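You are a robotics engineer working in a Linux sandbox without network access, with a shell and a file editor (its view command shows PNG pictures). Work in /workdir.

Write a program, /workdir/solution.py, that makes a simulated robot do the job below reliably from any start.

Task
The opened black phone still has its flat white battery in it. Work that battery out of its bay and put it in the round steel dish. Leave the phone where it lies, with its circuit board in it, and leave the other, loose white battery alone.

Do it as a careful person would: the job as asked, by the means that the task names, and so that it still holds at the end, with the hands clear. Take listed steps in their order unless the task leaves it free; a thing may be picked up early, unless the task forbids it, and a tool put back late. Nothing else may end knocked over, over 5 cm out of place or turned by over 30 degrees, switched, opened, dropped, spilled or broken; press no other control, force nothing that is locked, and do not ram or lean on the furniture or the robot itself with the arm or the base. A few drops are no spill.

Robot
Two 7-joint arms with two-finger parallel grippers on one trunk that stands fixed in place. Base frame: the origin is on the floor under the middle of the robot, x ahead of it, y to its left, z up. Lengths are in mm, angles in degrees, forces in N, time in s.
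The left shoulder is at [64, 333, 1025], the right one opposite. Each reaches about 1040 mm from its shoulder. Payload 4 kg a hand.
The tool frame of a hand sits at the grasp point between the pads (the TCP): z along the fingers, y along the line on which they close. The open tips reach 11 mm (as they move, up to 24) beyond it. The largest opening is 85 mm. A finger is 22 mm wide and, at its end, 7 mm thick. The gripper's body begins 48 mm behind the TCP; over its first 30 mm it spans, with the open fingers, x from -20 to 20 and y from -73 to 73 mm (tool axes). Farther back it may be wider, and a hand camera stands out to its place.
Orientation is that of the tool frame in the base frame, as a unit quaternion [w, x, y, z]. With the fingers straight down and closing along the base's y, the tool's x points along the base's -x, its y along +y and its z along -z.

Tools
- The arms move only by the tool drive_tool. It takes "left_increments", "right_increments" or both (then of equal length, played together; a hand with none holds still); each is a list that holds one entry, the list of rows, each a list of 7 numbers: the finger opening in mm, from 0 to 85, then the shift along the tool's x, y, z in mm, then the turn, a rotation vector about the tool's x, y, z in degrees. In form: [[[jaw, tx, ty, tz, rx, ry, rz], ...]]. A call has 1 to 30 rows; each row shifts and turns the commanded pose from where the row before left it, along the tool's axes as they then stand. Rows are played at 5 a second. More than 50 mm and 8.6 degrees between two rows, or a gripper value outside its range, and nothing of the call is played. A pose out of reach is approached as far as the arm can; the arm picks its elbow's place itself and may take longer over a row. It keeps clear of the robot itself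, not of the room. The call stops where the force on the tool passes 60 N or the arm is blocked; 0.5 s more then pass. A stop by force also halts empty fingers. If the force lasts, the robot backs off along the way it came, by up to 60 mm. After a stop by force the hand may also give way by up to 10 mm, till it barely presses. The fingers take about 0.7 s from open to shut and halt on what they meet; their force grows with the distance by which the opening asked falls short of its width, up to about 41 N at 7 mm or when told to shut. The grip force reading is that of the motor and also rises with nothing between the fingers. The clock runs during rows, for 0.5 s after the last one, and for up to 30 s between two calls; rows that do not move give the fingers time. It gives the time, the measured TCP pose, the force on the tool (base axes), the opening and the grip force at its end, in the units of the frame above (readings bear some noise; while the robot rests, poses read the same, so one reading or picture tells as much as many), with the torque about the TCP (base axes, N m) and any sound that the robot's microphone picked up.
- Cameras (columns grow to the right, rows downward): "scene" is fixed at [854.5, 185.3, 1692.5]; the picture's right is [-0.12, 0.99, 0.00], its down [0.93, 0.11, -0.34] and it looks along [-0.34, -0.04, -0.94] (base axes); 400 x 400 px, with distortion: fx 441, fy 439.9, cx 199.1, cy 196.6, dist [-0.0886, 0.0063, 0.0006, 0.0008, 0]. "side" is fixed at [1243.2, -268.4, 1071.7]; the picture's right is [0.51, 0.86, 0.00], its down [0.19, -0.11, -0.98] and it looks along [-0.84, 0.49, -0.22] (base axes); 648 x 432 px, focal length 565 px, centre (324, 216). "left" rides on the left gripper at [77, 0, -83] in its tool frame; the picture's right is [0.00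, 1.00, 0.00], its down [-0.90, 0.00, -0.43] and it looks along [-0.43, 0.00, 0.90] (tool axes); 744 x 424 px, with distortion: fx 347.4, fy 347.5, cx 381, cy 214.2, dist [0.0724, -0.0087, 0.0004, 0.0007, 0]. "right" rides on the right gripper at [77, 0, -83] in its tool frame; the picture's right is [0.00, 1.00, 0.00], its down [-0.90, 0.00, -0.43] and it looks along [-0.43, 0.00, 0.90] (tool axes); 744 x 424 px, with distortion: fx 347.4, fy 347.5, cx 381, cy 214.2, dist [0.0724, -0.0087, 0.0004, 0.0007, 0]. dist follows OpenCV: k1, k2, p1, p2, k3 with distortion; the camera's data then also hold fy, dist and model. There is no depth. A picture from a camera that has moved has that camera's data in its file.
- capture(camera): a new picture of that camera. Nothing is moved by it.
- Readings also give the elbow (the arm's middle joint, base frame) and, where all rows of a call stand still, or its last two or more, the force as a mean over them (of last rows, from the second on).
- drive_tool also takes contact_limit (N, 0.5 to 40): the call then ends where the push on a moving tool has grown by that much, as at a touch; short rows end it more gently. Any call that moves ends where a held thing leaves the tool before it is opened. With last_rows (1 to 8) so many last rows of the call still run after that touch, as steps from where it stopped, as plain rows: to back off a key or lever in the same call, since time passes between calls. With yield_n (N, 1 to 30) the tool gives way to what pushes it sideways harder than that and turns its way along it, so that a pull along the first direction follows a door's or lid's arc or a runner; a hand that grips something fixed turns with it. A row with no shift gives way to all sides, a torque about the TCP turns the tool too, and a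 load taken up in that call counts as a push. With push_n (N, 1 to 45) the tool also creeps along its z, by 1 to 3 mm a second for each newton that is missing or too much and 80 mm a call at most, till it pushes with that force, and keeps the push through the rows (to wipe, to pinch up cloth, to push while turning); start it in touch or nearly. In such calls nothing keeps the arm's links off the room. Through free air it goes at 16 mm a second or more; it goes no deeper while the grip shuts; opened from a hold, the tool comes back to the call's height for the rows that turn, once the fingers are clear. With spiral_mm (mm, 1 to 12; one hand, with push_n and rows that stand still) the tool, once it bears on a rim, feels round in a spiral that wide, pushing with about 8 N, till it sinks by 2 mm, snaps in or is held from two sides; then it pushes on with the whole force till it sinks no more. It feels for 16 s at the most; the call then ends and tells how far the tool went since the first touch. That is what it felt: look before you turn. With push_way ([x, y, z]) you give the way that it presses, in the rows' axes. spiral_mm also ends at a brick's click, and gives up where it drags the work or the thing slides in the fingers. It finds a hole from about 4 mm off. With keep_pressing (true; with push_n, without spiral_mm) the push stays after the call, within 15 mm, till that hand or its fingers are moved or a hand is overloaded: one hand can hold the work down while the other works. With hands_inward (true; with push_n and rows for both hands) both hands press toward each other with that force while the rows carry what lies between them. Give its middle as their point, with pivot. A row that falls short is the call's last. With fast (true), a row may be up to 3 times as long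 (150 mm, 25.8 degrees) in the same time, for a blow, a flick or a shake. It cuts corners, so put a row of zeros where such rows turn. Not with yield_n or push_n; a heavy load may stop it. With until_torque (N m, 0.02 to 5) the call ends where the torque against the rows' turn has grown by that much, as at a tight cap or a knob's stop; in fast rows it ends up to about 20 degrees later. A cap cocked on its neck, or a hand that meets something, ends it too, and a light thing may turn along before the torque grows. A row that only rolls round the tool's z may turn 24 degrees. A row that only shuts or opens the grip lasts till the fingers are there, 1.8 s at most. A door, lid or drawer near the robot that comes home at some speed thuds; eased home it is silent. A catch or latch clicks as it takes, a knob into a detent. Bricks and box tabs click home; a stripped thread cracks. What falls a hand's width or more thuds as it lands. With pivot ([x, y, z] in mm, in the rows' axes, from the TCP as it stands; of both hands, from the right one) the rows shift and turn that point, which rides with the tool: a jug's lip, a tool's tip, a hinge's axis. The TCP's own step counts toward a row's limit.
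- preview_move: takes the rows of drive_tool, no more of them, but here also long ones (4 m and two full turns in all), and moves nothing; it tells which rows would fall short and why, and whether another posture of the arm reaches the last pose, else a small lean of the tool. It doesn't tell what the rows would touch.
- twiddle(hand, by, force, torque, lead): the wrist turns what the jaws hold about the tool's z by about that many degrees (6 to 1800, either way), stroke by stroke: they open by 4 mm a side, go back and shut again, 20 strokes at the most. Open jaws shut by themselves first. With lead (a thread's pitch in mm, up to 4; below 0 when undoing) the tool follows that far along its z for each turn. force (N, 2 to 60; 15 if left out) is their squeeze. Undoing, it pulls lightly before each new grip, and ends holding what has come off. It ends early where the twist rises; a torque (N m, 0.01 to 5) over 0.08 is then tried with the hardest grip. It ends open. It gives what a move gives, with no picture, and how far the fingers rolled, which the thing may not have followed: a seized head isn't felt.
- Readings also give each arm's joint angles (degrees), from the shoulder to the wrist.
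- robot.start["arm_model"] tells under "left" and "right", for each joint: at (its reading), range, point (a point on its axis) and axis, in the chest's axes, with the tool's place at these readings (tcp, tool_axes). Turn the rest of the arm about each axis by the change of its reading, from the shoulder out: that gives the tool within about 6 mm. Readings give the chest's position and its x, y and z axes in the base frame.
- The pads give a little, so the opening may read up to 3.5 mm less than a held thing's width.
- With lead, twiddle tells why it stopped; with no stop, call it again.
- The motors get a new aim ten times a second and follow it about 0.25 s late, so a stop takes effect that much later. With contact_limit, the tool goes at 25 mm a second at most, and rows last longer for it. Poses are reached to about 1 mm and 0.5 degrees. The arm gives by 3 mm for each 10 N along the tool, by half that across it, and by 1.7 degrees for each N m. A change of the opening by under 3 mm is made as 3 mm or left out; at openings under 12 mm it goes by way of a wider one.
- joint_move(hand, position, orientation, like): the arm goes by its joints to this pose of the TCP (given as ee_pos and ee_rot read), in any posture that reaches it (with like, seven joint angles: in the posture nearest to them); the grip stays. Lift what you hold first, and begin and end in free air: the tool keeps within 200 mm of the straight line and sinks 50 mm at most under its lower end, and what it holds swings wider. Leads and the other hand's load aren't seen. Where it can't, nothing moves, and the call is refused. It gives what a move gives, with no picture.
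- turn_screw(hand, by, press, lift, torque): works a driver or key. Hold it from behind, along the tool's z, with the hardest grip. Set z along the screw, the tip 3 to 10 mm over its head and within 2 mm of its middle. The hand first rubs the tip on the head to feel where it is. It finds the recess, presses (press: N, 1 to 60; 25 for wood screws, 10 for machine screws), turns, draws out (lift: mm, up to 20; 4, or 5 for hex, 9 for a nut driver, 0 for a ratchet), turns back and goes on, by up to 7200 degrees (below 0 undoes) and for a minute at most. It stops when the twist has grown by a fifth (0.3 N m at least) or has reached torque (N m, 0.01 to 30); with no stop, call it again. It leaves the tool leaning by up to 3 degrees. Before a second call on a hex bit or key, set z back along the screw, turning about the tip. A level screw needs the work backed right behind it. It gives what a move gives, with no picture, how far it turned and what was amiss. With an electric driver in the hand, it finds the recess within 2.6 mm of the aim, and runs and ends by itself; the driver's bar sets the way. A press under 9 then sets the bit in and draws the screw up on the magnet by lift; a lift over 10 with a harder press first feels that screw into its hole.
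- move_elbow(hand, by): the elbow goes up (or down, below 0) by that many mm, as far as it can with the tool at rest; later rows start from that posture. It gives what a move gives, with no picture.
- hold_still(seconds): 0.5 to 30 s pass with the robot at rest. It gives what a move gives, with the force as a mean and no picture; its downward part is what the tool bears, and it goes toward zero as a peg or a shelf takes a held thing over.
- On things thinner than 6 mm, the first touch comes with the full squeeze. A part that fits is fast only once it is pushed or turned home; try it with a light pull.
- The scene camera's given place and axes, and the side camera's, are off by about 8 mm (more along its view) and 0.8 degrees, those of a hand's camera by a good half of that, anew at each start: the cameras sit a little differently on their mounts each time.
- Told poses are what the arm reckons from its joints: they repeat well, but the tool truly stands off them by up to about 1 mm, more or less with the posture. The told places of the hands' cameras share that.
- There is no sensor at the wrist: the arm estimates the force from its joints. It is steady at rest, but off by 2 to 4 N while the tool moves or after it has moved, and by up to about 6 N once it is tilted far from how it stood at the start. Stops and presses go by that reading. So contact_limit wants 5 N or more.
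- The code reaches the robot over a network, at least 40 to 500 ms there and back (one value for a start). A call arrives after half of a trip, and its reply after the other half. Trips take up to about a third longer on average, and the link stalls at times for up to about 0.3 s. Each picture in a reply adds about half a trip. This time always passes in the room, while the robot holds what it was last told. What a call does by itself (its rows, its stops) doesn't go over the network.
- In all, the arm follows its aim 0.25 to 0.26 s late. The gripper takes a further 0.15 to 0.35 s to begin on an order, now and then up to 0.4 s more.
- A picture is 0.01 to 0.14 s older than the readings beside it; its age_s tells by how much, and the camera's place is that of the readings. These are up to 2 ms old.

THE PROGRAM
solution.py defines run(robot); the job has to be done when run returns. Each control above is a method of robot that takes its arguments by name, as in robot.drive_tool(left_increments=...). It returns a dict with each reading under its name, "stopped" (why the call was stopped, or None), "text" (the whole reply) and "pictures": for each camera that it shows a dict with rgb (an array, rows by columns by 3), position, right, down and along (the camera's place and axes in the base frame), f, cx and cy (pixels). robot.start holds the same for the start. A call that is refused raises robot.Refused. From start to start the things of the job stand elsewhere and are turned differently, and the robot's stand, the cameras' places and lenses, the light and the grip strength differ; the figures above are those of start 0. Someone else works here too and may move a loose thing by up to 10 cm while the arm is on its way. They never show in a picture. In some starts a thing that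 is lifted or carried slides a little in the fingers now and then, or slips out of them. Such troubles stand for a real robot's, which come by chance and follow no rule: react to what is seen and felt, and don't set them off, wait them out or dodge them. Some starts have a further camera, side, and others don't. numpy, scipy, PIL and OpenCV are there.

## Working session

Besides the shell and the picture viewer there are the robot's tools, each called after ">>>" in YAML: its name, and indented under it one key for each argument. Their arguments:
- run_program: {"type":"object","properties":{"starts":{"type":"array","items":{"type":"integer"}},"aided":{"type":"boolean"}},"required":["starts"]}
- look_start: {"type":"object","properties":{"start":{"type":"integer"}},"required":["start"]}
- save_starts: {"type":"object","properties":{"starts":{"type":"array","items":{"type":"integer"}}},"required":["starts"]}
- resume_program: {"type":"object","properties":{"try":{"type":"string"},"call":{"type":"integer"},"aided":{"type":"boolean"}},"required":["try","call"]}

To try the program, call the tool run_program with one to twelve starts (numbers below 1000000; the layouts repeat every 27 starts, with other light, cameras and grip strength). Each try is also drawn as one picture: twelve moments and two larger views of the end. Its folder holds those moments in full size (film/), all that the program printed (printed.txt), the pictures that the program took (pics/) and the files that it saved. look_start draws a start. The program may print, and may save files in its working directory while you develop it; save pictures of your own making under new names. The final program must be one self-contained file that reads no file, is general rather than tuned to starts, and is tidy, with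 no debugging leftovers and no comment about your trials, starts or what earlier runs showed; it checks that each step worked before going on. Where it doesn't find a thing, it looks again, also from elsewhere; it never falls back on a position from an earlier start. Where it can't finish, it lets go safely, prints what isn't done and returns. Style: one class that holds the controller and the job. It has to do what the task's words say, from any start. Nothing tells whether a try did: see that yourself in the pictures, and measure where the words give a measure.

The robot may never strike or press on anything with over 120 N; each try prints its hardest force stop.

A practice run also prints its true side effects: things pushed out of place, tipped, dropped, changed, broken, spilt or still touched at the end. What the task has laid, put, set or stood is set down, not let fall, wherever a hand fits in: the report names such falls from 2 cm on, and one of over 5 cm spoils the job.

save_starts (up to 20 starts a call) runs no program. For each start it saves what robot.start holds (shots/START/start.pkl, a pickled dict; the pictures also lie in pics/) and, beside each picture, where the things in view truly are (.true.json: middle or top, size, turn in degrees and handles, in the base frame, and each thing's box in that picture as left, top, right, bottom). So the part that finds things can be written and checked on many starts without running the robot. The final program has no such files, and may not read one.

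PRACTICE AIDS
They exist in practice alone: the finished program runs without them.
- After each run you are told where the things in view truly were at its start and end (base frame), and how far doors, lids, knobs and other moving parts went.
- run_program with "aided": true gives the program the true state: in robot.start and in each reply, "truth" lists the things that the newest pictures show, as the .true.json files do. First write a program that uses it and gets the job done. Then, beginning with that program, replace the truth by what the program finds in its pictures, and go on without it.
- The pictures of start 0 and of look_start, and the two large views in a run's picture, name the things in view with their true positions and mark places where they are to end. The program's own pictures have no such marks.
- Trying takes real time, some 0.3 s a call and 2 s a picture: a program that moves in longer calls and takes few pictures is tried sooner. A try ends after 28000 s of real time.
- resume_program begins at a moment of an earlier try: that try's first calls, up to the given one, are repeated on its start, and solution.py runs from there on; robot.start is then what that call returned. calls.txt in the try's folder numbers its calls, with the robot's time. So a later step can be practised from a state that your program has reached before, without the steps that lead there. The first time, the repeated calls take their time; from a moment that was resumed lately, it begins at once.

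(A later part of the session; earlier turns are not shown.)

```bash
cd /workdir && wc dev/job.py && cat dev/job.py
```

```text
  825  4778 42281 dev/job.py
"""Works the battery out of the opened phone and lays it in the steel dish.

Only the upper half of the battery stands proud of the phone's rims, which is too little to carry it by.
So it is first pinched lightly there, raised and laid across the rims, and then taken over its whole
thickness and carried to the dish. Lengths are in mm, angles in degrees and forces in N.
"""
from types import SimpleNamespace

import cv2
import numpy as np
from scipy.optimize import least_squares
from scipy.spatial.transform import Rotation

HANDS = ("left", "right")
UP = np.array([0.0, 0.0, 1.0])
LEVEL = Rotation.identity()

BENCH = np.array([750.0, 0.0, 760.0])  # middle of the working area, on the table top
BENCH_RADIUS = 550.0
BATTERY_WIDTH, BATTERY_THICKNESS = 63.0, 5.0
LABEL_HALF_LENGTH, LABEL_HALF_WIDTH = 39.25, 30.9  # the white part between the two yellow stripes
LABEL_HEIGHT = 9.0  # over the table, while the battery is in the phone
BAY_DEPTH = 2.5
DISH_RADIUS, DISH_HEIGHT, DISH_DEPTH = 75.2, 42.0, 28.5

WRIST_LENGTH, ARM_SPAN = 309.5, 728.0  # TCP to wrist; shoulder to wrist with the elbow still bent
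REST = {"left": (450.0, 270.0, 1060.0), "right": (450.0, -380.0, 1060.0)}
CAMERA_PLACE = np.array([77.0, 0.0, -83.0])
CAMERA_AXES = np.array([[0.0, 1.0, 0.0], [-0.9028, 0.0, -0.43], [-0.43, 0.0, 0.9028]])
FINGER_HALF_WIDTH = 11.0
# A finger's visible edges: from, to and number of points, as (tool x, out from the pad, back from the tip).
FINGER_EDGES = [((-6, 0, 0), (7, 0, 0), 12), ((10, 2, 1.8), (10, 6, 1.8), 6),
                ((11, 6.6, 4), (11, 6.6, 35), 16), ((11, 1.5, 4), (11, 1.5, 35), 16),
                ((11, 2.5, 37.4), (11, 6.5, 37.4), 6), ((-11, 0.1, 5), (-11, 0.1, 35), 16)]
FINGER_PROFILE = ([20, 35, 45, 51], [7, 14, 28, 31])  # back from the tip, and the finger's thickness there

JAW_IN_BAY, JAW_CLEAR = 67.0, 71.0  # openings to go down with: on the phone's rims, and anywhere else
JAW_LIGHT, JAW_FIRM, JAW_SHOVE = 62.0, 55.0, 35.0
RIM_CLEARANCE = 12.0  # under the carried battery
TOUCH = 6.0  # force that ends a feeling move
ROUNDS = 20  # grips allowed for the whole job


class BatteryJob:
    """The job, the arm control and the picture analysis that it needs."""

    def __init__(self, robot):
        self.robot = robot
        self.reading = robot.start
        self.aim = {hand: self.pose(hand) for hand in HANDS}
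        self.jaw = {hand: 85.0 for hand in HANDS}
        self.mount = {hand: np.zeros(6) for hand in HANDS}
        self.hand = None  # the hand that is over the table
        self.taken_from = None  # where the hand took the battery, as long as it may hold it
        self.carried = False  # whether the battery has been lifted clear of the phone
        self.dish = None  # middle of the dish's rim
        self.trail = []  # where the battery is to be looked for, likeliest first

    # ------------------------------------------------------------------ the job

    def run(self):
        try:
            self.work()
            print("The battery lies in the dish.")
        except (RuntimeError, self.robot.Refused) as trouble:
            print(f"Not done: the battery is not known to be in the dish ({trouble}).")
        try:
            self.let_go()
            self.rest(self.hand)
        except (RuntimeError, self.robot.Refused) as trouble:
            print(f"Not done: the hand could not be drawn clear ({trouble}).")

    def work(self):
        """Takes the step that the battery's place calls for and looks at the outcome, till it lies in the dish."""
        self.find_dish()
        battery = self.find_phone_battery()
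        for _ in range(ROUNDS):
            try:
                if battery.housed:
                    self.unseat(battery)
                elif battery.leaning:
                    self.lay_flat(battery)
                else:
                    self.deliver(battery)
            except (RuntimeError, self.robot.Refused) as trouble:
                print(f"Trying again: {trouble}.")
                self.let_go()
            battery = self.find_battery_again()
            if self.lies_in_dish(battery):
                return
        raise RuntimeError("too many tries")

    def unseat(self, battery):
        """Raises the battery out of its bay and lays it across the phone's rims, clear of the board."""
        across = battery.yaw + 90
        across += np.clip(self.fold(self.bearing(self.carrier(), battery.centre) - across), -20, 20)
        self.turn_in_place(battery, across)

    def turn_in_place(self, battery, yaw):
        """Lays the battery down where it is, with its length along the given heading."""
        headings = {hand: [self.heading(hand, battery.centre, line) for line in (battery.yaw, yaw)]
                    for hand in sorted(HANDS, key=lambda hand: hand != self.hand)}
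        leans = {hand: self.least_lean(hand, 18, [(battery.centre, heading) for heading in headings[hand]])
                 for hand in headings}
        hand = min(leans, key=leans.get)
        self.take(hand, battery, leans[hand])
        place, rotation = self.taken_from
        self.bear(place + 8 * UP, rotation, step=3)
        pivot = place + rotation.apply(self.grip_point(BATTERY_WIDTH))
        turned = self.turn("z", headings[hand][1] - headings[hand][0])
        place, rotation = pivot + turned.apply(place - pivot), turned * rotation
        self.bear(place + 8 * UP, rotation)
        self.bear(place + (BAY_DEPTH * battery.housed + 0.5) * UP, rotation, step=3)
        self.release()

    def lay_flat(self, battery):
        """Draws a battery that leans on the dish's rim towards its lower end, and lowers it there."""
        heading = self.heading(self.hand, battery.centre, battery.yaw)
        self.take(self.hand, battery, self.least_lean(self.hand, 20, [(battery.centre, heading)]))
        place, rotation = self.taken_from
        downhill = battery.slope.apply(UP) * [1, 1, 0]
        self.bear(place + 5 * UP + 38 * downhill / np.linalg.norm(downhill), rotation, step=8)
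        self.feel_down(self.fingertips()[2] - BENCH[2] - 2, leeway=10)
        self.release()

    def deliver(self, battery):
        """Carries the loose battery just over the dish's rim and sets it down in the middle."""
        hand = self.carrier()
        heading, gate, lean = self.plan_crossing(hand, battery)
        if np.isinf(lean):
            raise RuntimeError("the dish is out of reach")
        lifted = battery.centre + 35 * UP
        lean = self.least_lean(hand, lean, [(lifted, self.heading(hand, lifted, battery.yaw))])
        if lean > self.least_lean(hand, 40, [(lifted, self.bearing(hand, lifted)), (self.dish, heading)]) + 8:
            self.turn_in_place(battery, self.bearing(hand, battery.centre))
            return
        battery, lean = self.take(hand, battery, lean)
        place, rotation = self.taken_from
        in_hand = rotation.inv().apply(battery.centre - place)
        carrying = self.dish[2] + BATTERY_THICKNESS + RIM_CLEARANCE

        def over(spot):
            held = self.tool(heading, lean)
            return np.r_[spot[:2], carrying] - held.apply(in_hand), held

        from_under_rim = -25 * self.ahead(self.course(battery)) * self.beside_dish(battery)
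        self.bear(place + (carrying - battery.centre[2]) * UP + from_under_rim, rotation, step=15)
        self.carried = True
        self.bear(*over(gate))
        for spot in self.dish_spots():
            if not self.reaches(hand, *over(spot), slack=4):
                continue
            self.bear(*over(spot))
            if self.see_dish(self.look(), spot, 130):
                break
        else:
            self.let_go()
            self.find_dish()
            return
        if not self.reaches(hand, *over(self.dish), slack=4):
            heading = self.bearing(hand, self.dish)
        if not self.reaches(hand, *over(self.dish), slack=4):
            raise RuntimeError("the dish is out of reach with this grip")
        self.bear(*over(self.dish))
        to_floor = carrying - BATTERY_THICKNESS - (self.dish[2] - DISH_DEPTH)
        lowered = self.feel_down(to_floor + 4, leeway=12)
        if not self.holds():
            raise RuntimeError("the battery slipped out over the dish")
        if lowered < to_floor - 15:
            self.bear(*over(self.dish), step=15)
            raise RuntimeError("the battery did not go down into the dish")
        self.release()

    def take(self, hand, battery, lean):
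        """Grips the battery across its width. Returns the battery as last seen and the fingers' lean."""
        if np.isinf(lean):
            raise RuntimeError("the battery is out of reach")
        self.use(hand)
        jaw = JAW_IN_BAY if battery.housed else JAW_CLEAR
        lean, setback = self.choose_grip(battery, lean, jaw)
        self.go(*self.grip_pose(battery, lean, setback, jaw, 30, back=25), jaw=jaw)
        for _ in range(3):
            self.go(*self.grip_pose(battery, lean, setback, jaw, 0, back=25), step=15)
            seen = self.see_battery(self.look(), [(battery.centre, battery.slope, 40)])
            if seen is None and self.beside_dish(battery):
                break  # the rim hides one of its ends from here
            if seen is None:
                raise RuntimeError("the battery is no longer where it was")
            seen.housed = battery.housed  # the boards are out of view from this close
            moved, battery = np.linalg.norm(seen.centre - battery.centre), seen
            if moved < 6:
                break
        self.trail = [battery.centre]
        place, rotation = self.grip_pose(battery, lean, setback, jaw, 4)
        self.go(place, rotation, step=10)
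        lowered = self.feel_down(11.5, leeway=7)
        if lowered < 5:
            raise RuntimeError("the fingers did not get down beside the battery")
        # The tips travel forward as they close; if they scraped on the rims they would ride up the battery.
        advance = (self.tip_reach(BATTERY_WIDTH) - self.tip_reach(jaw)) * np.cos(np.radians(lean))
        self.go(place + (advance + 0.5 * battery.housed - lowered) * UP, rotation)
        lightly = battery.housed or battery.leaning
        self.grip(JAW_LIGHT if lightly else JAW_FIRM)
        if not self.holds() and self.gap() < BATTERY_WIDTH:
            # Closing further also pushes a battery that lies askew off the thing under it.
            self.grip(JAW_LIGHT - 3.5 if lightly else JAW_SHOVE)
        if not self.holds():
            raise RuntimeError("the fingers did not get hold of the battery")
        self.taken_from = self.pose(hand)
        return battery, lean

    def bear(self, place, rotation, step=30):
        """Moves the held battery, keeping track of where it would lie if it slipped out."""
        for _ in range(3):
            arrived = self.move(place, rotation, step=step)
            self.trail.insert(0, self.on_table(self.fingertips()))
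            if not self.holds():
                self.taken_from = None
                raise RuntimeError("the battery slipped out")
            if arrived:
                return
        raise RuntimeError("the way of the battery is blocked")

    def release(self):
        """Opens the fingers and draws them back the way they point."""
        self.grip(np.clip(self.gap() + 8, JAW_CLEAR, 85))
        self.taken_from = None
        place, rotation = self.pose(self.hand)
        rise = BENCH[2] + DISH_HEIGHT + 15 - self.fingertips()[2]
        if rise > 0:
            self.go(place + rise * rotation.apply(UP) / rotation.apply(UP)[2], rotation, step=20)

    def let_go(self):
        """Frees the hand; a battery that it holds is set down where it was taken."""
        if self.hand is None:
            return
        if self.taken_from is not None and self.holds():
            place, rotation = self.taken_from
            try:
                self.bear(np.r_[place[:2], max(self.aim[self.hand][0][2], place[2] + 8)], rotation)
            except RuntimeError as trouble:
                print(f"On the way back: {trouble}.")
            if self.holds():
                self.feel_down(self.aim[self.hand][0][2] - place[2] + 5, leeway=12)
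        self.release()

    def lies_in_dish(self, battery):
        """Whether a picture from straight above shows the battery down inside the rim."""
        if self.from_dish(battery) > 150:
            return False
        self.go(*self.view_pose(self.hand, battery.centre, 220), jaw=85)
        view = self.look()
        seen = self.see_battery(view, [(battery.centre, battery.slope, 60)])
        return (seen is not None and self.see_dish(view, seen.centre, 60)
                and self.from_dish(seen) < 35 and seen.centre[2] < self.dish[2] - 15)

    # ------------------------------------------------------------------ finding things

    def find_dish(self):
        for spot in self.search_spots(DISH_HEIGHT, self.dish_guesses):
            if self.see_dish(self.look_at(spot, 280), spot, 200):
                return
        raise RuntimeError("no dish was found")

    def find_phone_battery(self):
        """The battery that sits between a phone's boards; the loose one doesn't."""
        for spot in self.search_spots(LABEL_HEIGHT, self.phone_guesses):
            battery = self.see_battery(self.look_at(spot, 250), [(spot, LEVEL, 160)], housed_only=True)
            if battery is not None:
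                self.trail = [battery.centre]
                return battery
        raise RuntimeError("no phone with a battery in it was found")

    def find_battery_again(self):
        """Looks only near the way that the battery went, so as not to take the other one for it."""
        last, first = self.trail[0], self.trail[-1]
        around = [last + 80 * self.ahead(angle) for angle in (90, 270, 0, 180)]
        for spot in [last, (last + first) / 2, first] + around:
            view = self.look_at(spot, 220, self.hand)
            self.see_dish(view, self.dish, 130)
            battery = self.see_battery(view, self.resting_planes(spot))
            if battery is not None:
                self.trail = [battery.centre]
                return battery
        raise RuntimeError("the battery was not found again")

    def resting_planes(self, spot):
        """Planes near the spot that the battery may lie in: level up to the dish's rim, or leaning on that."""
        for height in (0, 12, 25, 38):
            yield spot + height * UP, LEVEL, 140
        for angle in range(0, 360, 20):
            for tilt in (28, 36, 44):
                slope = self.turn("ZY", [angle, tilt])
                middle = self.dish + DISH_RADIUS * self.ahead(angle) + slope.apply([30, 0, BATTERY_THICKNESS])
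                if np.linalg.norm(middle - spot) < 100:
                    yield middle, slope, 30

    def search_spots(self, height, guesses):
        """Places worth a close look: what the fixed cameras suggest, then all of the table in reach."""
        middle = BENCH + height * UP
< truncated lines 303-550 >
... start[2] - self.pose(self.hand)[0][2]
            if lowered > distance - leeway:
                break
        return lowered

    def go(self, place, rotation, **options):
        if not self.move(place, rotation, **options):
            raise RuntimeError(f"the arm was stopped: {self.reading['stopped']}")

    def move(self, place, rotation, jaw=None, step=40, hand=None, **limits):
        """Moves the tool along a straight line. Tells whether it got there without a stop."""
        hand = hand or self.hand
        self.jaw[hand] = self.jaw[hand] if jaw is None else jaw
        start, before = self.aim[hand]
        swing = (before.inv() * rotation).as_rotvec(degrees=True)
        count = int(np.ceil(max(np.linalg.norm(place - start) / step, np.linalg.norm(swing) / 8, 1)))
        rows = []
        for index in range(count):
            axes = before * Rotation.from_rotvec(swing * index / count, degrees=True)
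            rows.append(np.r_[self.jaw[hand], axes.inv().apply(place - start) / count, swing / count].tolist())
        rows.append([self.jaw[hand], 0, 0, 0, 0, 0, 0])
        for first in range(0, len(rows), 30):
            self.reading = self.robot.drive_tool(**{hand + "_increments": [rows[first:first + 30]]}, **limits)
            if self.reading["stopped"]:
                break
        self.note_aim(hand, place, rotation, pressing=bool(limits))
        return not self.reading["stopped"]

    def note_aim(self, hand, place, rotation, pressing=False):
        """Rows count from the commanded pose, which is the measured one where the tool did not arrive."""
        reached, turned = self.pose(hand)
        astray = np.linalg.norm(reached - place) > 2.5 or np.degrees((turned.inv() * rotation).magnitude()) > 1.2
        cut_short = self.reading["stopped"] or "out of reach" in self.reading["text"]
        self.aim[hand] = (reached, turned) if cut_short or (astray and not pressing) else (place, rotation)

    # ------------------------------------------------------------------ picture analysis

    @classmethod
    def phone_guesses(cls, view, middle, radius, cell):
        return [centre for centre, _ in cls.scan(view, middle, radius, cell, cls.rate_phone)][:2]

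    @classmethod
    def dish_guesses(cls, view, middle, radius, cell):
        """Middles of grey discs of the dish's size on a coloured ground, best first."""
        rgb, seen, points = cls.plan_view(view, middle, radius + DISH_RADIUS + 20, cell)
        ticks = np.arange(-int(95 / cell), int(95 / cell) + 1) * cell
        beyond = np.hypot(*np.meshgrid(ticks, ticks)) - DISH_RADIUS

        def grey_and_seen(mask):
            grey, share = (cv2.filter2D(layer, -1, (mask / mask.sum()).astype(np.float32),
                                        borderType=cv2.BORDER_CONSTANT) for layer in (cls.greyish(rgb) * seen, seen))
            return grey / (share + 1e-3), share

        (disc, disc_seen), (ring, ring_seen) = grey_and_seen(beyond < -4), grey_and_seen((beyond > 3) & (beyond < 18))
        score = (2 * disc - 1 - ring) * ring_seen * (disc_seen > 0.4)
        score *= np.linalg.norm(points - middle, axis=-1) < radius
        return [points[peak] for peak in cls.peaks(score, 2, 80 / cell)]

    @classmethod
    def scan(cls, view, middle, radius, cell, rate, slope=LEVEL):
        """Slides and turns a pattern of boxes over a plane; gives the best rated (place, yaw)."""
        rgb, seen, points = cls.plan_view(view, middle, radius + 70, cell, slope)
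        white = cls.whiteness(rgb)
        layers = np.dstack([white, white ** 2, cls.yellowness(rgb), cls.greyish(rgb)])
        size = len(rgb)
        best, yaws = np.zeros((size, size), np.float32), np.zeros((size, size))
        for yaw in range(0, 180, 3):
            warp = cv2.getRotationMatrix2D((size // 2, size // 2), yaw, 1)
            turned, shown = (cv2.warpAffine(image, warp, (size, size)) for image in (layers, seen))

            def boxes(length, width, along=0, across=0, image=turned):
                """The layers' means over the box in the middle, or over a pair of boxes on both sides of it."""
                mean = cv2.blur(image, (int(length / cell) // 2 * 2 + 1, int(width / cell) // 2 * 2 + 1))
                mean = np.moveaxis(np.atleast_3d(mean), 2, 0)
                shift = np.round(np.array([across, along]) / cell).astype(int)
                return [np.roll(mean, side * shift, (1, 2)) for side in (-1, 1)] if shift.any() else mean

            score = rate(boxes) * (boxes(86, 64, image=shown)[0] > 0.97)
            score = cv2.warpAffine(score, warp, (size, size), flags=cv2.INTER_LINEAR | cv2.WARP_INVERSE_MAP)
            yaws[score > best] = yaw
            best = np.maximum(best, score)
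        best *= np.linalg.norm(points - middle, axis=-1) < radius
        return [(points[peak], yaws[peak]) for peak in cls.peaks(best, 4, 50 / cell)]

    @staticmethod
    def rate_label(boxes):
        """An even white field between two yellow stripes."""
        white, square, yellow, grey = boxes(72, 56)
        score = np.minimum(*[(white - end[0]) / 2 + 2 * (end[2] - yellow) for end in boxes(2, 62, along=41)])
        score += sum(np.clip(white - side[0], -20, 0.6 * white) for side in boxes(76, 4, across=35)) / 4
        score -= 2 * np.sqrt(np.maximum(square - white ** 2, 0))
        return score * grey ** 2 / (white + 40)

    @staticmethod
    def rate_phone(boxes):
        """A white field between two dark boards, with a coloured ground along both sides."""
        white, _, _, grey = boxes(72, 56)
        boards = np.minimum(*[np.maximum(white - end[0], 0) * end[3] for end in boxes(18, 56, along=54)])
        return grey * boards / (white + 40) * np.minimum(*[1 - side[3] for side in boxes(110, 12, across=48)])

    @classmethod
    def is_housed(cls, view, pose):
        """Whether the phone's dark boards lie beyond both ends of the battery."""
        def colour(start, end):
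            patch = np.mgrid[start:end:8j, -24:24:16j, 0:1].reshape(3, -1).T
            pixels = cls.project(view, pose[:3] + cls.turn("z", pose[3]).apply(patch))
            pixels = pixels[cls.in_picture(view, pixels, 1)]
            return np.median(cls.sample(view["rgb"], pixels[None])[0], axis=0) if len(pixels) > 40 else None

        white = cls.whiteness(colour(-30, 30))
        return all(end is not None and end.max() < 0.75 * white and cls.greyness(end) > 0.4
                   for end in (colour(48, 62), colour(-62, -48)))

    @classmethod
    def fit_label(cls, view, guess):
        """The label's pose (x, y, z, yaw, pitch, roll), and how well stripes, sides and stripe ends match."""
        length, width = LABEL_HALF_LENGTH, LABEL_HALF_WIDTH
        in_stripes = np.outer([-1, 1], np.linspace(40.3, 41.7, 5)).ravel()
        marks = []
        for side in (-1, 1):
            marks += [(side * length, v, 0, 0, side, 0, 0) for v in np.linspace(-28, 28, 16)]
            marks += [(u, side * width, 0, -side, 0, 0, 1) for u in np.linspace(-36, 36, 12)]
            marks += [(u, side * width, 0, -side, 0, 0, 2) for u in in_stripes]
        points, tangents, kinds = np.split(np.array(marks), [3, 6], axis=1)
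        inside = cls.project(view, guess[:3] + cls.turn("ZYX", guess[3:]).apply(0.7 * points))
        contrast = 0.25 * np.median(cls.whiteness(cls.sample(view["rgb"], inside[None]))) + 1

        def outline(pose):
            rotation = cls.turn("ZYX", pose[3:])
            return cls.edge_pixels(view, pose[:3] + rotation.apply(points), rotation.apply(tangents))

        def strength(inner, outer):
            whiter, yellower = (shade(inner) - shade(outer) for shade in (cls.whiteness, cls.yellowness))
            return np.choose(kinds.astype(int), [-yellower, 0.6 * whiter, 1.5 * yellower]) / contrast

        scale = view["f"] / np.linalg.norm(guess[:3] - view["position"])
        pose, support = cls.fit_edges(view, outline, strength, guess, [9, 9, 4, 9, 1.5, 1.5],
                                      (4 * scale, 2.5 * scale, 2.5, 2.5))
        return pose, [support[kinds[:, 0] == kind].mean() for kind in range(3)]

    @classmethod
    def fit_rim(cls, view, centre):
        """The middle of the dish's rim, and the share of the rim that the picture bears out."""
        radial = cls.turn("z", np.arange(0, 360, 4)[:, None]).apply([1, 0, 0])
        scale = view["f"] / np.linalg.norm(centre - view["position"])
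        centre, support = cls.fit_edges(
            view, lambda middle: cls.edge_pixels(view, middle + DISH_RADIUS * radial, np.cross(UP, radial)),
            lambda inner, outer: (cls.greyness(inner) - cls.greyness(outer)) / 0.12,
            centre, [20, 20, 1], (8 * scale, 4 * scale, 3))
        return centre, support.mean()

    @classmethod
    def fit_mount(cls, picture, gap):
        """How the camera sits off its nominal place (shift, turn), judged by the fingers' edges."""
        points, tangents = [], []
        for side in (-1, 1):
            for start, end, count in FINGER_EDGES:
                edge = (np.linspace(start, end, count) + [0, gap / 2, -cls.tip_reach(gap)]) * [1, side, -1]
                points += list(edge)
                tangents += [edge[1] - edge[0]] * count
        points, tangents = np.array(points), np.array(tangents)

        def outline(mount):
            return cls.edge_pixels(cls.mounted(picture, mount), points, tangents)

        def strength(inner, outer):
            return np.linalg.norm(np.sqrt(outer) - np.sqrt(inner), axis=-1) / 0.6

        shifts = np.mgrid[-10:11, -10:11, -20:21:2].reshape(3, -1).T @ CAMERA_AXES
        pixels = cls.project(cls.mounted(picture, np.zeros(6)), points - shifts[:, None])
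        normals = outline(np.zeros(6))[1]
        image = cv2.GaussianBlur(picture["rgb"].astype(np.float32), (0, 0), 1.3)
        score = np.sqrt(strength(cls.sample(image, pixels - normals), cls.sample(image, pixels + normals))).mean(1)
        mount, support = cls.fit_edges(picture, outline, strength, np.r_[shifts[score.argmax()], 0, 0, 0],
                                       [9, 9, 9, 0.4, 0.4, 0.4], (4, 2.5, 2))
        return mount, support.mean()

    @classmethod
    def fit_edges(cls, view, outline, strength, guess, slack, spans):
        """Draws an outline to the strongest edges within each span (pixels) in turn.

        Returns the outline's values and, for each of its points, how well it lies on an edge (0 to 1).
        """
        image = cv2.GaussianBlur(view["rgb"].astype(np.float32), (0, 0), 0.8)
        fit = np.array(guess, float)
        for span in spans:
            pixels, normals = outline(fit)
            offsets = np.arange(-span, span + 0.01, 0.25)
            power = strength(*(cls.sample(image, pixels[:, None] + (offsets[:, None] + step) * normals[:, None])
                               for step in (-0.8, 0.8)))
            top = power.argmax(1)
            found = pixels + offsets[top, None] * normals
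            weight = np.clip(power.max(1), 0, 1) * (top > 0) * (top < len(offsets) - 1)
            weight *= cls.in_picture(view, pixels, span + 1)

            def misses(values):
                return ((outline(values)[0] - found) * normals).sum(1)

            fit = least_squares(lambda values: np.r_[weight * misses(values), (values - guess) / slack], fit,
                                loss="cauchy", f_scale=0.7).x
        return fit, weight * (abs(misses(fit)) < 1.5)

    @classmethod
    def edge_pixels(cls, view, points, tangents):
        """Where edge points fall in the picture, and the edges' normals there."""
        pixels = cls.project(view, points)
        step = cls.project(view, points + tangents) - pixels
        return pixels, step[:, ::-1] * [-1, 1] / (np.linalg.norm(step, axis=1)[:, None] + 1e-9)

    @classmethod
    def plan_view(cls, view, middle, radius, cell, slope=LEVEL):
        """The picture redrawn on a plane through middle: colours, what is in view, and the points."""
        ticks = np.arange(-round(radius / cell), round(radius / cell) + 1) * cell
        x, y = np.meshgrid(ticks, ticks)
        points = middle + np.stack([x, y, 0 * x], -1) @ slope.as_matrix().T
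        pixels = cls.project(view, points)
        blur = max(0.5, 0.4 * cell * view["f"] / np.linalg.norm(middle - view["position"]))
        rgb = cls.sample(cv2.GaussianBlur(view["rgb"].astype(np.float32), (0, 0), blur), pixels)
        return rgb, cls.in_picture(view, pixels, 0).astype(np.float32), points

    @staticmethod
    def mounted(picture, mount, place=(0, 0, 0), rotation=LEVEL):
        """The picture with the place and axes of a camera that sits on the tool as mount says."""
        right, down, along = (rotation * Rotation.from_rotvec(mount[3:], degrees=True)).apply(CAMERA_AXES)
        position = place + rotation.apply(CAMERA_PLACE + mount[:3])
        return dict(picture, position=position, right=right, down=down, along=along)

    @staticmethod
    def project(view, points):
        """The pixels of points; those far outside the lens's field get a pixel off the picture."""
        rays = (points - view["position"]) @ np.transpose([view["right"], view["down"], view["along"]])
        x, y = (rays[..., axis] / np.maximum(rays[..., 2], 1e-3) for axis in (0, 1))
        k1, k2, p1, p2, k3 = view.get("dist", [0] * 5)
        square = np.minimum(x * x + y * y, 1.7)
        gain = 1 + square * (k1 + square * (k2 + square * k3))
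        u = x * gain + 2 * p1 * x * y + p2 * (square + 2 * x * x)
        v = y * gain + 2 * p2 * x * y + p1 * (square + 2 * y * y)
        pixels = np.stack([view["f"] * u + view["cx"], view.get("fy", view["f"]) * v + view["cy"]], -1)
        return np.where(square[..., None] < 1.7, pixels, -9.0)

    @staticmethod
    def in_picture(view, pixels, margin):
        return ((pixels >= margin) & (pixels <= np.array(view["rgb"].shape[1::-1]) - 1 - margin)).all(-1)

    @staticmethod
    def sample(image, pixels):
        pixels = pixels.astype(np.float32)
        return cv2.remap(image, pixels[..., 0], pixels[..., 1], cv2.INTER_LINEAR)

    @staticmethod
    def peaks(score, count, spacing):
        score = score.astype(np.float32)
        for _ in range(count):
            row, column = np.unravel_index(score.argmax(), score.shape)
            if score[row, column] < 0.1:
                return
            yield row, column
            cv2.circle(score, (int(column), int(row)), int(spacing), 0, -1)

    @staticmethod
    def whiteness(rgb):
        return np.minimum(np.minimum(rgb[..., 0], rgb[..., 1]), rgb[..., 2])

    @staticmethod
    def yellowness(rgb):
        return np.maximum(np.minimum(rgb[..., 0], rgb[..., 1]) - rgb[..., 2], 0)

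    @classmethod
    def greyness(cls, rgb):
        return cls.whiteness(rgb) / (np.maximum(np.maximum(rgb[..., 0], rgb[..., 1]), rgb[..., 2]) + 4)

    @classmethod
    def greyish(cls, rgb):
        return np.clip((cls.greyness(rgb) - 0.4) / 0.25, 0, 1)


def run(robot):
    BatteryJob(robot).run()
```

```bash
cd /workdir && ls runs/035_start19 runs/035_start19/pics | head -120; cat runs/035_start19/printed.txt | tail -40; cat dev/sl.sh; cat dev/rnd.py; cat dev/wrap.py
```

```text
runs/035_start19:
calls.txt
film
film.png
log.txt
pics
printed.txt
solution.py

runs/035_start19/pics:
000_left.json
000_left.png
000_right.json
000_right.png
000_scene.json
000_scene.png
000_side.json
000_side.png
001_scene.json
001_scene.png
006_left.json
006_left.png
007_scene.json
007_scene.png
012_right.json
012_right.png
016_right.json
016_right.png
033_right.json
033_right.png
040_left.json
040_left.png
057_left.json
057_left.png
060_left.json
060_left.png
064_left.json
064_left.png
075_left.json
075_left.png
079_left.json
079_left.png
092_left.json
092_left.png
096_left.json
096_left.png
111_left.json
111_left.png
115_left.json
115_left.png
124_left.json
124_left.png
128_left.json
128_left.png
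143_left.json
143_left.png
145_left.json
145_left.png
148_left.json
148_left.png
151_left.json
151_left.png
162_left.json
162_left.png
165_left.json
165_left.png
168_left.json
168_left.png
178_left.json
178_left.png
180_left.json
180_left.png
184_left.json
184_left.png
198_left.json
198_left.png
201_left.json
201_left.png
211_left.json
211_left.png
213_left.json
213_left.png
217_left.json
217_left.png
226_left.json
226_left.png
229_left.json
229_left.png
232_left.json
232_left.png
239_left.json
239_left.png
241_left.json
241_left.png
245_left.json
245_left.png
252_left.json
252_left.png
254_left.json
254_left.png
257_left.json
257_left.png
264_left.json
264_left.png
266_left.json
266_left.png
269_left.json
269_left.png
279_left.json
279_left.png
281_left.json
281_left.png
284_left.json
284_left.png
296_left.json
296_left.png
299_left.json
299_left.png
308_left.json
308_left.png
Trying again: the fingers did not get hold of the battery.
Trying again: the fingers did not get hold of the battery.
Trying again: the fingers did not get down beside the battery.
Trying again: the fingers did not get down beside the battery.
Trying again: the fingers did not get down beside the battery.
Trying again: the fingers did not get hold of the battery.
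Trying again: the battery slipped out over the dish.
Trying again: the battery is no longer where it was.
Trying again: the battery is no longer where it was.
The battery lies in the dish.
#!/bin/bash
# show log lines compactly
sed -e 's/ q \[[^]]*\]//' -e "s/, ('ts dish.*//" -e 's/_run_code>//' -e 's/stopped in row/STOP/' "$1" | cut -c1-170

_bear=BatteryJob.bear
_rng=np.random.default_rng();BUDGET=[7]
def bear(s,place,rotation,step=30):
    p0,R0=s.aim[s.hand];who=_tb.extract_stack()[-2].name
    far=np.linalg.norm((place-p0)[:2]);turn=np.degrees((R0.inv()*rotation).magnitude())
    pr=0.55 if who=='deliver' and far>25 else 0.3 if turn>20 else 0.1 if who=='deliver' else 0
    if BUDGET[0] and _rng.random()<pr:
        BUDGET[0]-=1;f=_rng.random()*(0.55 if np.linalg.norm((place-s.dish)[:2])<60 else 0.9)
        p,R=p0+f*(place-p0),R0*Rotation.from_rotvec(f*(R0.inv()*rotation).as_rotvec())
        j=s.jaw[s.hand];s.move(p,R,step=step);s.move(place,rotation,step=step,jaw=75);s.grip(j);log('INJECT',who,p)
    return _bear(s,place,rotation,step)
BatteryJob.bear=bear
ROUNDS=26
def print(*a):
    if not a[0].startswith('Trying again: the battery slipped out.'): _print(*a)
    log('PRINT',*a)


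import sys as _sys, traceback as _tb
np.set_printoptions(suppress=True,precision=1,linewidth=250)
def log(*a):
    with open('log.txt','a') as f: print(*a,file=f)
class Spy:
    def __init__(s,r): s.r=r;s.start=r.start;s.Refused=r.Refused;s.n=0
    def __getattr__(s,name):
        def call(**kw):
            s.n+=1;who='>'.join([f.name for f in _tb.extract_stack()[:-1] if f.name not in('run','work','move','<module>','call','go','w','<genexpr>')][-3:])
            try: L=getattr(s.r,name)(**kw)
            except s.Refused as e: log(s.n,who,'REFUSED',e);raise
            if name=='capture':
                log(s.n,who,'cap',kw['camera'],[(t['name'][-7:],t['centre'],t['yaw'],t['tilt']) for t in L.get('truth',[]) if t['name'] in('phone battery','opened phone','steel parts dish')] or '');return L
            h=kw.get('hand') or [k[:-11] for k in kw if k.endswith('_increments')][0]
            extra=[l[:140] for l in L['text'].split('\n') if not l.startswith(('left_','right_','chest','time','stopped')) and 'joints allow' not in l]
            log(s.n,who,h[0],'t',L['time'],L[h+'_ee_pos'],'F',L[h+'_contact_force'],'gap',L[h+'_finger_gap'],L[h+'_grip_force'],'q',np.round(L[h+'_joint angles']).astype(int).tolist()+['elbow',round(L[h+'_elbow'][1])],(L['stopped'] or '')[:70],extra or '')
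            return L
        return call
def _spy(name):
    f=getattr(BatteryJob,name)
    def w(*a,**k):
        r=f(*a[1:],**k);log('     ',name,r[0],np.round(r[1],2).tolist()) if isinstance(r,tuple) else log('     ',name,r);return r
    setattr(BatteryJob,name,w)
for _n in('fit_rim',): _spy(_n)
def _spy2(name):
    f=getattr(BatteryJob,name)
    def w(*a,**k):
        r=f(*a,**k);log('     ',name,(r.centre,r.slope.as_euler('ZYX',degrees=True),r.housed) if isinstance(r,SimpleNamespace) else r);return r
    setattr(BatteryJob,name,w)
_spy2('see_battery');_spy2('choose_grip');_spy2('plan_crossing')
_print=print
def print(*a):
    _print(*a)
    if 'file' not in a: log('PRINT',*a)
def log(*a):
    with open('log.txt','a') as f: _print(*a,file=f)
def run(robot):
    BatteryJob(Spy(robot)).run()
_na=BatteryJob.note_aim
def note_aim(s,hand,place,rotation,pressing=False):
    _na(s,hand,place,rotation,pressing)
    if s.aim[hand][0] is not place and not s.reading['stopped']: log('      RESYNC',s.aim[hand][0]-place,round(np.degrees((s.aim[hand][1].inv()*rotation).magnitude()),1))
BatteryJob.note_aim=note_aim
```

```bash
cd /workdir && sed -n 300,555p dev/job.py
```

```text
        middle = BENCH + height * UP
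        for camera in ("scene", "side"):
            if camera in self.robot.start["pictures"]:
                view = self.robot.capture(camera=camera)["pictures"][camera]
                yield from guesses(view, middle, BENCH_RADIUS, 3.0)
                self.rest(self.hand)
        for x in (-60, 120):
            for y in (350, 120, -110, -340):
                yield middle + [x, y, 0]

    def dish_spots(self):
        """Where to look for the dish with the battery in the hand."""
        known = self.dish
        yield known
        view = self.robot.capture(camera="scene")["pictures"]["scene"]
        yield from self.dish_guesses(view, known, 110, 3.0)[:1]
        for angle in (180, 270, 0):
            yield known + 70 * self.ahead(angle)

    def see_dish(self, view, near, radius):
        """Notes where the dish is, if this picture shows it."""
        for guess in self.dish_guesses(view, np.r_[near[:2], BENCH[2] + DISH_HEIGHT], radius, 2.0):
            centre, support = self.fit_rim(view, guess)
            if support > 0.45:
                self.dish = centre
                return True
        return False

    def see_battery(self, view, planes, housed_only=False):
        """The battery as this picture shows it best in one of the planes (middle, slope, radius), or None."""
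        battery, best = None, 0
        for middle, slope, radius in planes:
            for centre, yaw in self.scan(view, middle, radius, 1.0, self.rate_label, slope):
                angles = (slope * self.turn("z", yaw)).as_euler("ZYX", degrees=True)
                sight = (view["position"] - centre) / np.linalg.norm(view["position"] - centre)
                for nearer in (0, -6, 6):
                    pose, support = self.fit_label(view, np.r_[centre + nearer * sight, angles])
                    housed = not self.carried and self.is_housed(view, pose)
                    if min(support[0], max(support[1:])) > 0.45 and sum(support) > best and housed >= housed_only:
                        best = sum(support)
                        battery = SimpleNamespace(centre=pose[:3], yaw=pose[3], slope=self.turn("ZYX", pose[3:]),
                                                  housed=housed, leaning=np.hypot(*pose[4:]) > 15)
                if best > 1.9:
                    return battery
        return battery

    def look_at(self, spot, distance, hand=None):
        """A picture of the spot, taken by the given hand if that reaches it, else by the nearer one."""
        if hand is None or np.linalg.norm(spot - self.shoulder(hand)) > 950:
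            hand = min(HANDS, key=lambda h: np.linalg.norm(spot - self.shoulder(h)) - 60 * (h == self.hand))
        self.use(hand)
        self.go(*self.view_pose(hand, spot, distance), jaw=85)
        return self.look()

    def look(self):
        """A picture of the hand's camera, with the camera's place corrected by where it sees the fingers."""
        hand = self.hand
        picture = self.robot.capture(camera=hand)["pictures"][hand]
        if self.taken_from is None:
            mount, support = self.fit_mount(picture, self.gap())
            if support > 0.75:
                self.mount[hand] = mount
        return self.mounted(picture, self.mount[hand], *self.pose(hand))

    # ------------------------------------------------------------------ planning

    def carrier(self):
        """The hand that is nearer to the dish."""
        return min(HANDS, key=lambda hand: np.linalg.norm(self.dish - self.shoulder(hand)))

    def shoulder(self, hand):
        x, y, _ = self.robot.start["arm_model"][hand]["point"][0]
        return np.array([x, y, 0]) + self.robot.start["chest position"]

    def bearing(self, hand, spot):
        x, y, _ = spot - self.shoulder(hand)
        return np.degrees(np.arctan2(y, x))

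    def course(self, battery):
        """The heading from the battery to the dish."""
        x, y, _ = self.dish - battery.centre
        return np.degrees(np.arctan2(y, x))

    def heading(self, hand, spot, yaw):
        """Of the two headings along a line, the one that points away from the shoulder and keeps the elbow in."""
        bearing, outward = self.bearing(hand, spot), np.sign(self.shoulder(hand)[1])
        bearing += outward * np.interp(outward * bearing, [-12, 0], [0, 40])
        return bearing + self.fold(yaw - bearing)

    def reaches(self, hand, place, rotation, slack=0):
        return np.linalg.norm(place - rotation.apply(WRIST_LENGTH * UP) - self.shoulder(hand)) < ARM_SPAN + slack

    def least_lean(self, hand, start, grips):
        """The least lean with which the hand gets over all of these (place, heading); infinite if none does."""
        for lean in range(start, 66):
            rotations = [self.tool(heading, lean) for _, heading in grips]
            if all(self.reaches(hand, spot + 14 * UP - rotation.apply(self.grip_point(JAW_CLEAR)), rotation)
                   for (spot, _), rotation in zip(grips, rotations)):
                return lean
        return np.inf

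    def plan_crossing(self, hand, battery):
        """The heading along which to cross the rim, the point before it where that starts, and the lean.

        The battery crosses end first: should it fall there, it can still be gripped by its sides.
        """
        bearing = self.bearing(hand, self.dish)
        aside = np.clip((self.course(battery) - bearing + 180) % 360 - 180, -110, 110)
        run_up = min(self.from_dish(battery) + 25 * self.beside_dish(battery), 150)
        options = []
        for detour in np.linspace(0, aside, 12):
            heading = bearing + aside - detour
            gate = self.dish - run_up * self.ahead(heading)
            lean = self.least_lean(hand, 20, [(gate, heading), (self.dish, heading)])
            options.append((lean + 0.3 * abs(detour), (heading, gate, lean)))
        return min(options, key=lambda option: option[0])[1]

    def beside_dish(self, battery):
        return DISH_RADIUS < self.from_dish(battery) < 150 and battery.centre[2] < self.dish[2]

    def from_dish(self, battery):
        return np.linalg.norm((battery.centre - self.dish)[:2])

    def choose_grip(self, battery, least, jaw):
        """The lean, and how far behind the battery's middle to grip, for the fingers to pass the dish."""
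        if not self.beside_dish(battery):
            return least, 0
        grips = [(lean, setback) for setback in range(0, 37, 6) for lean in range(least, max(least + 1, 48), 4)]
        return max(grips, key=lambda grip: min(self.room(*self.grip_pose(battery, *grip, jaw, -4), jaw), 4))

    def room(self, place, rotation, jaw):
        """How far the fingers stay outside the dish's flaring wall in this pose."""
        x, side, back = np.mgrid[-1:2, -1:2:2, 0:64:3].reshape(3, -1)
        y = side * (jaw / 2 + np.interp(back, *FINGER_PROFILE))
        points = place + rotation.apply(np.c_[x * FINGER_HALF_WIDTH, y, self.tip_reach(jaw) - back]) - self.dish
        wall = np.interp(points[:, 2], [-36, -8, 3], [DISH_RADIUS - 14, DISH_RADIUS, DISH_RADIUS], right=0)
        return (np.linalg.norm(points[:, :2], axis=1) - wall).min()

    def grip_pose(self, battery, lean, setback, jaw, height, back=0):
        """The pose with the fingers' lowest corners that high over the battery, then drawn back along them."""
        heading = self.heading(self.hand, battery.centre, battery.yaw)
        rotation = self.tool(heading, lean)
        place = battery.centre - setback * self.ahead(heading) - rotation.apply(self.grip_point(jaw))
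        place[2] = battery.centre[2] + height - rotation.apply([-FINGER_HALF_WIDTH, 0, self.tip_reach(jaw)])[2]
        return place - rotation.apply(back * UP), rotation

    def view_pose(self, hand, spot, distance):
        """The pose in which the hand's camera looks at the spot from as nearly above as the arm reaches."""
        for lean in range(25, 70, 3):
            rotation = self.tool(self.bearing(hand, spot), lean)
            place = spot - rotation.apply(CAMERA_PLACE + distance * CAMERA_AXES[2])
            if self.reaches(hand, place, rotation, slack=-12):
                break
        return place, rotation

    def elbow_up(self, hand, place, rotation):
        """Joint angles for this pose with the elbow up and the wrist unwound."""
        model = self.robot.start["arm_model"][hand]
        goal = place - self.robot.start["chest position"]

        def miss(angles):
            turned, shift = Rotation.identity(), np.zeros(3)
            for point, axis, change in zip(model["point"], model["axis"], angles - model["at"]):
                point = turned.apply(point) + shift
                joint = Rotation.from_rotvec(turned.apply(axis) * change, degrees=True)
                turned, shift = joint * turned, joint.apply(shift - point) + point
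            axes = turned * Rotation.from_matrix(np.transpose(model["tool_axes"]))
            return np.r_[turned.apply(model["tcp"]) + shift - goal, 300 * (axes.inv() * rotation).as_rotvec(),
                         0.05 * angles[2]]

        guess = [self.bearing(hand, place) * model["axis"][0][2], 50, 0, 60, 0, 45, 0]
        return least_squares(miss, guess, bounds=np.transpose(model["range"]), max_nfev=60).x

    @classmethod
    def tool(cls, heading, lean):
        """Fingers down and leaning forward along the heading, with the camera ahead of them."""
        return cls.turn("ZY", [heading, -lean]) * cls.turn("x", 180)

    @classmethod
    def grip_point(cls, jaw):
        """The point of the tool that leaning fingers grip with."""
        return np.array([3 - FINGER_HALF_WIDTH, 0, cls.tip_reach(jaw)])

    @staticmethod
    def tip_reach(jaw):
        """How far the fingertips reach beyond the TCP at this opening."""
        return float(np.interp(jaw, [0, 20, 40, 55, 64, 70, 85], [24.1, 24.0, 22.4, 20.1, 18.3, 16.6, 11.0]))

    @staticmethod
    def turn(axes, angles):
        return Rotation.from_euler(axes, angles, degrees=True)

    @staticmethod
    def ahead(heading):
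        return np.array([np.cos(np.radians(heading)), np.sin(np.radians(heading)), 0])

    @staticmethod
    def fold(angle):
        return (angle + 90) % 180 - 90

    @staticmethod
    def on_table(point):
        return np.r_[point[:2], BENCH[2] + LABEL_HEIGHT]

    # ------------------------------------------------------------------ arm control

    def pose(self, hand):
        w, x, y, z = self.reading[hand + "_ee_rot"]
        return np.array(self.reading[hand + "_ee_pos"]), Rotation.from_quat([x, y, z, w])

    def gap(self):
        return self.reading[self.hand + "_finger_gap"]

    def fingertips(self):
        place, rotation = self.pose(self.hand)
        return place + rotation.apply(self.grip_point(self.gap()))

    def holds(self):
        squeezes = self.reading[self.hand + "_grip_force"] > 0.8 or self.gap() > self.jaw[self.hand] + 0.6
        return squeezes and abs(self.gap() - BATTERY_WIDTH) < 1.5

    def use(self, hand):
        """Makes this the working hand. It swings round in front of the robot, where there is room for that."""
        if hand == self.hand:
            return
        self.rest(HANDS[hand == "left"])
        place, rotation = self.view_pose(hand, BENCH + [-30, 0.3 * self.shoulder(hand)[1], DISH_HEIGHT], 280)
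        x, y, z, w = rotation.as_quat().tolist()
        self.reading = self.robot.joint_move(hand=hand, position=place.tolist(), orientation=[w, x, y, z],
                                             like=self.elbow_up(hand, place, rotation).tolist())
        self.hand = hand
        self.note_aim(hand, place, rotation)

    def rest(self, hand):
        if hand is not None and np.linalg.norm(self.aim[hand][0] - REST[hand]) > 20:
            self.go(np.array(REST[hand]), self.aim[hand][1], hand=hand)

    def grip(self, jaw):
        self.move(*self.aim[self.hand], jaw=float(jaw))

    def feel_down(self, distance, leeway):
        """Goes straight down till something is touched or the distance is used up; returns how far it went.

        A touch more than leeway short of the distance is tried a second time, as the force is only estimated.
        """
        start, rotation = self.aim[self.hand]
        for _ in range(2):
            self.move(start - distance * UP, rotation, step=3, contact_limit=TOUCH)
            lowered = start[2] - self.pose(self.hand)[0][2]
            if lowered > distance - leeway:
                break
        return lowered

    def go(self, place, rotation, **options):
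        if not self.move(place, rotation, **options):
            raise RuntimeError(f"the arm was stopped: {self.reading['stopped']}")
```

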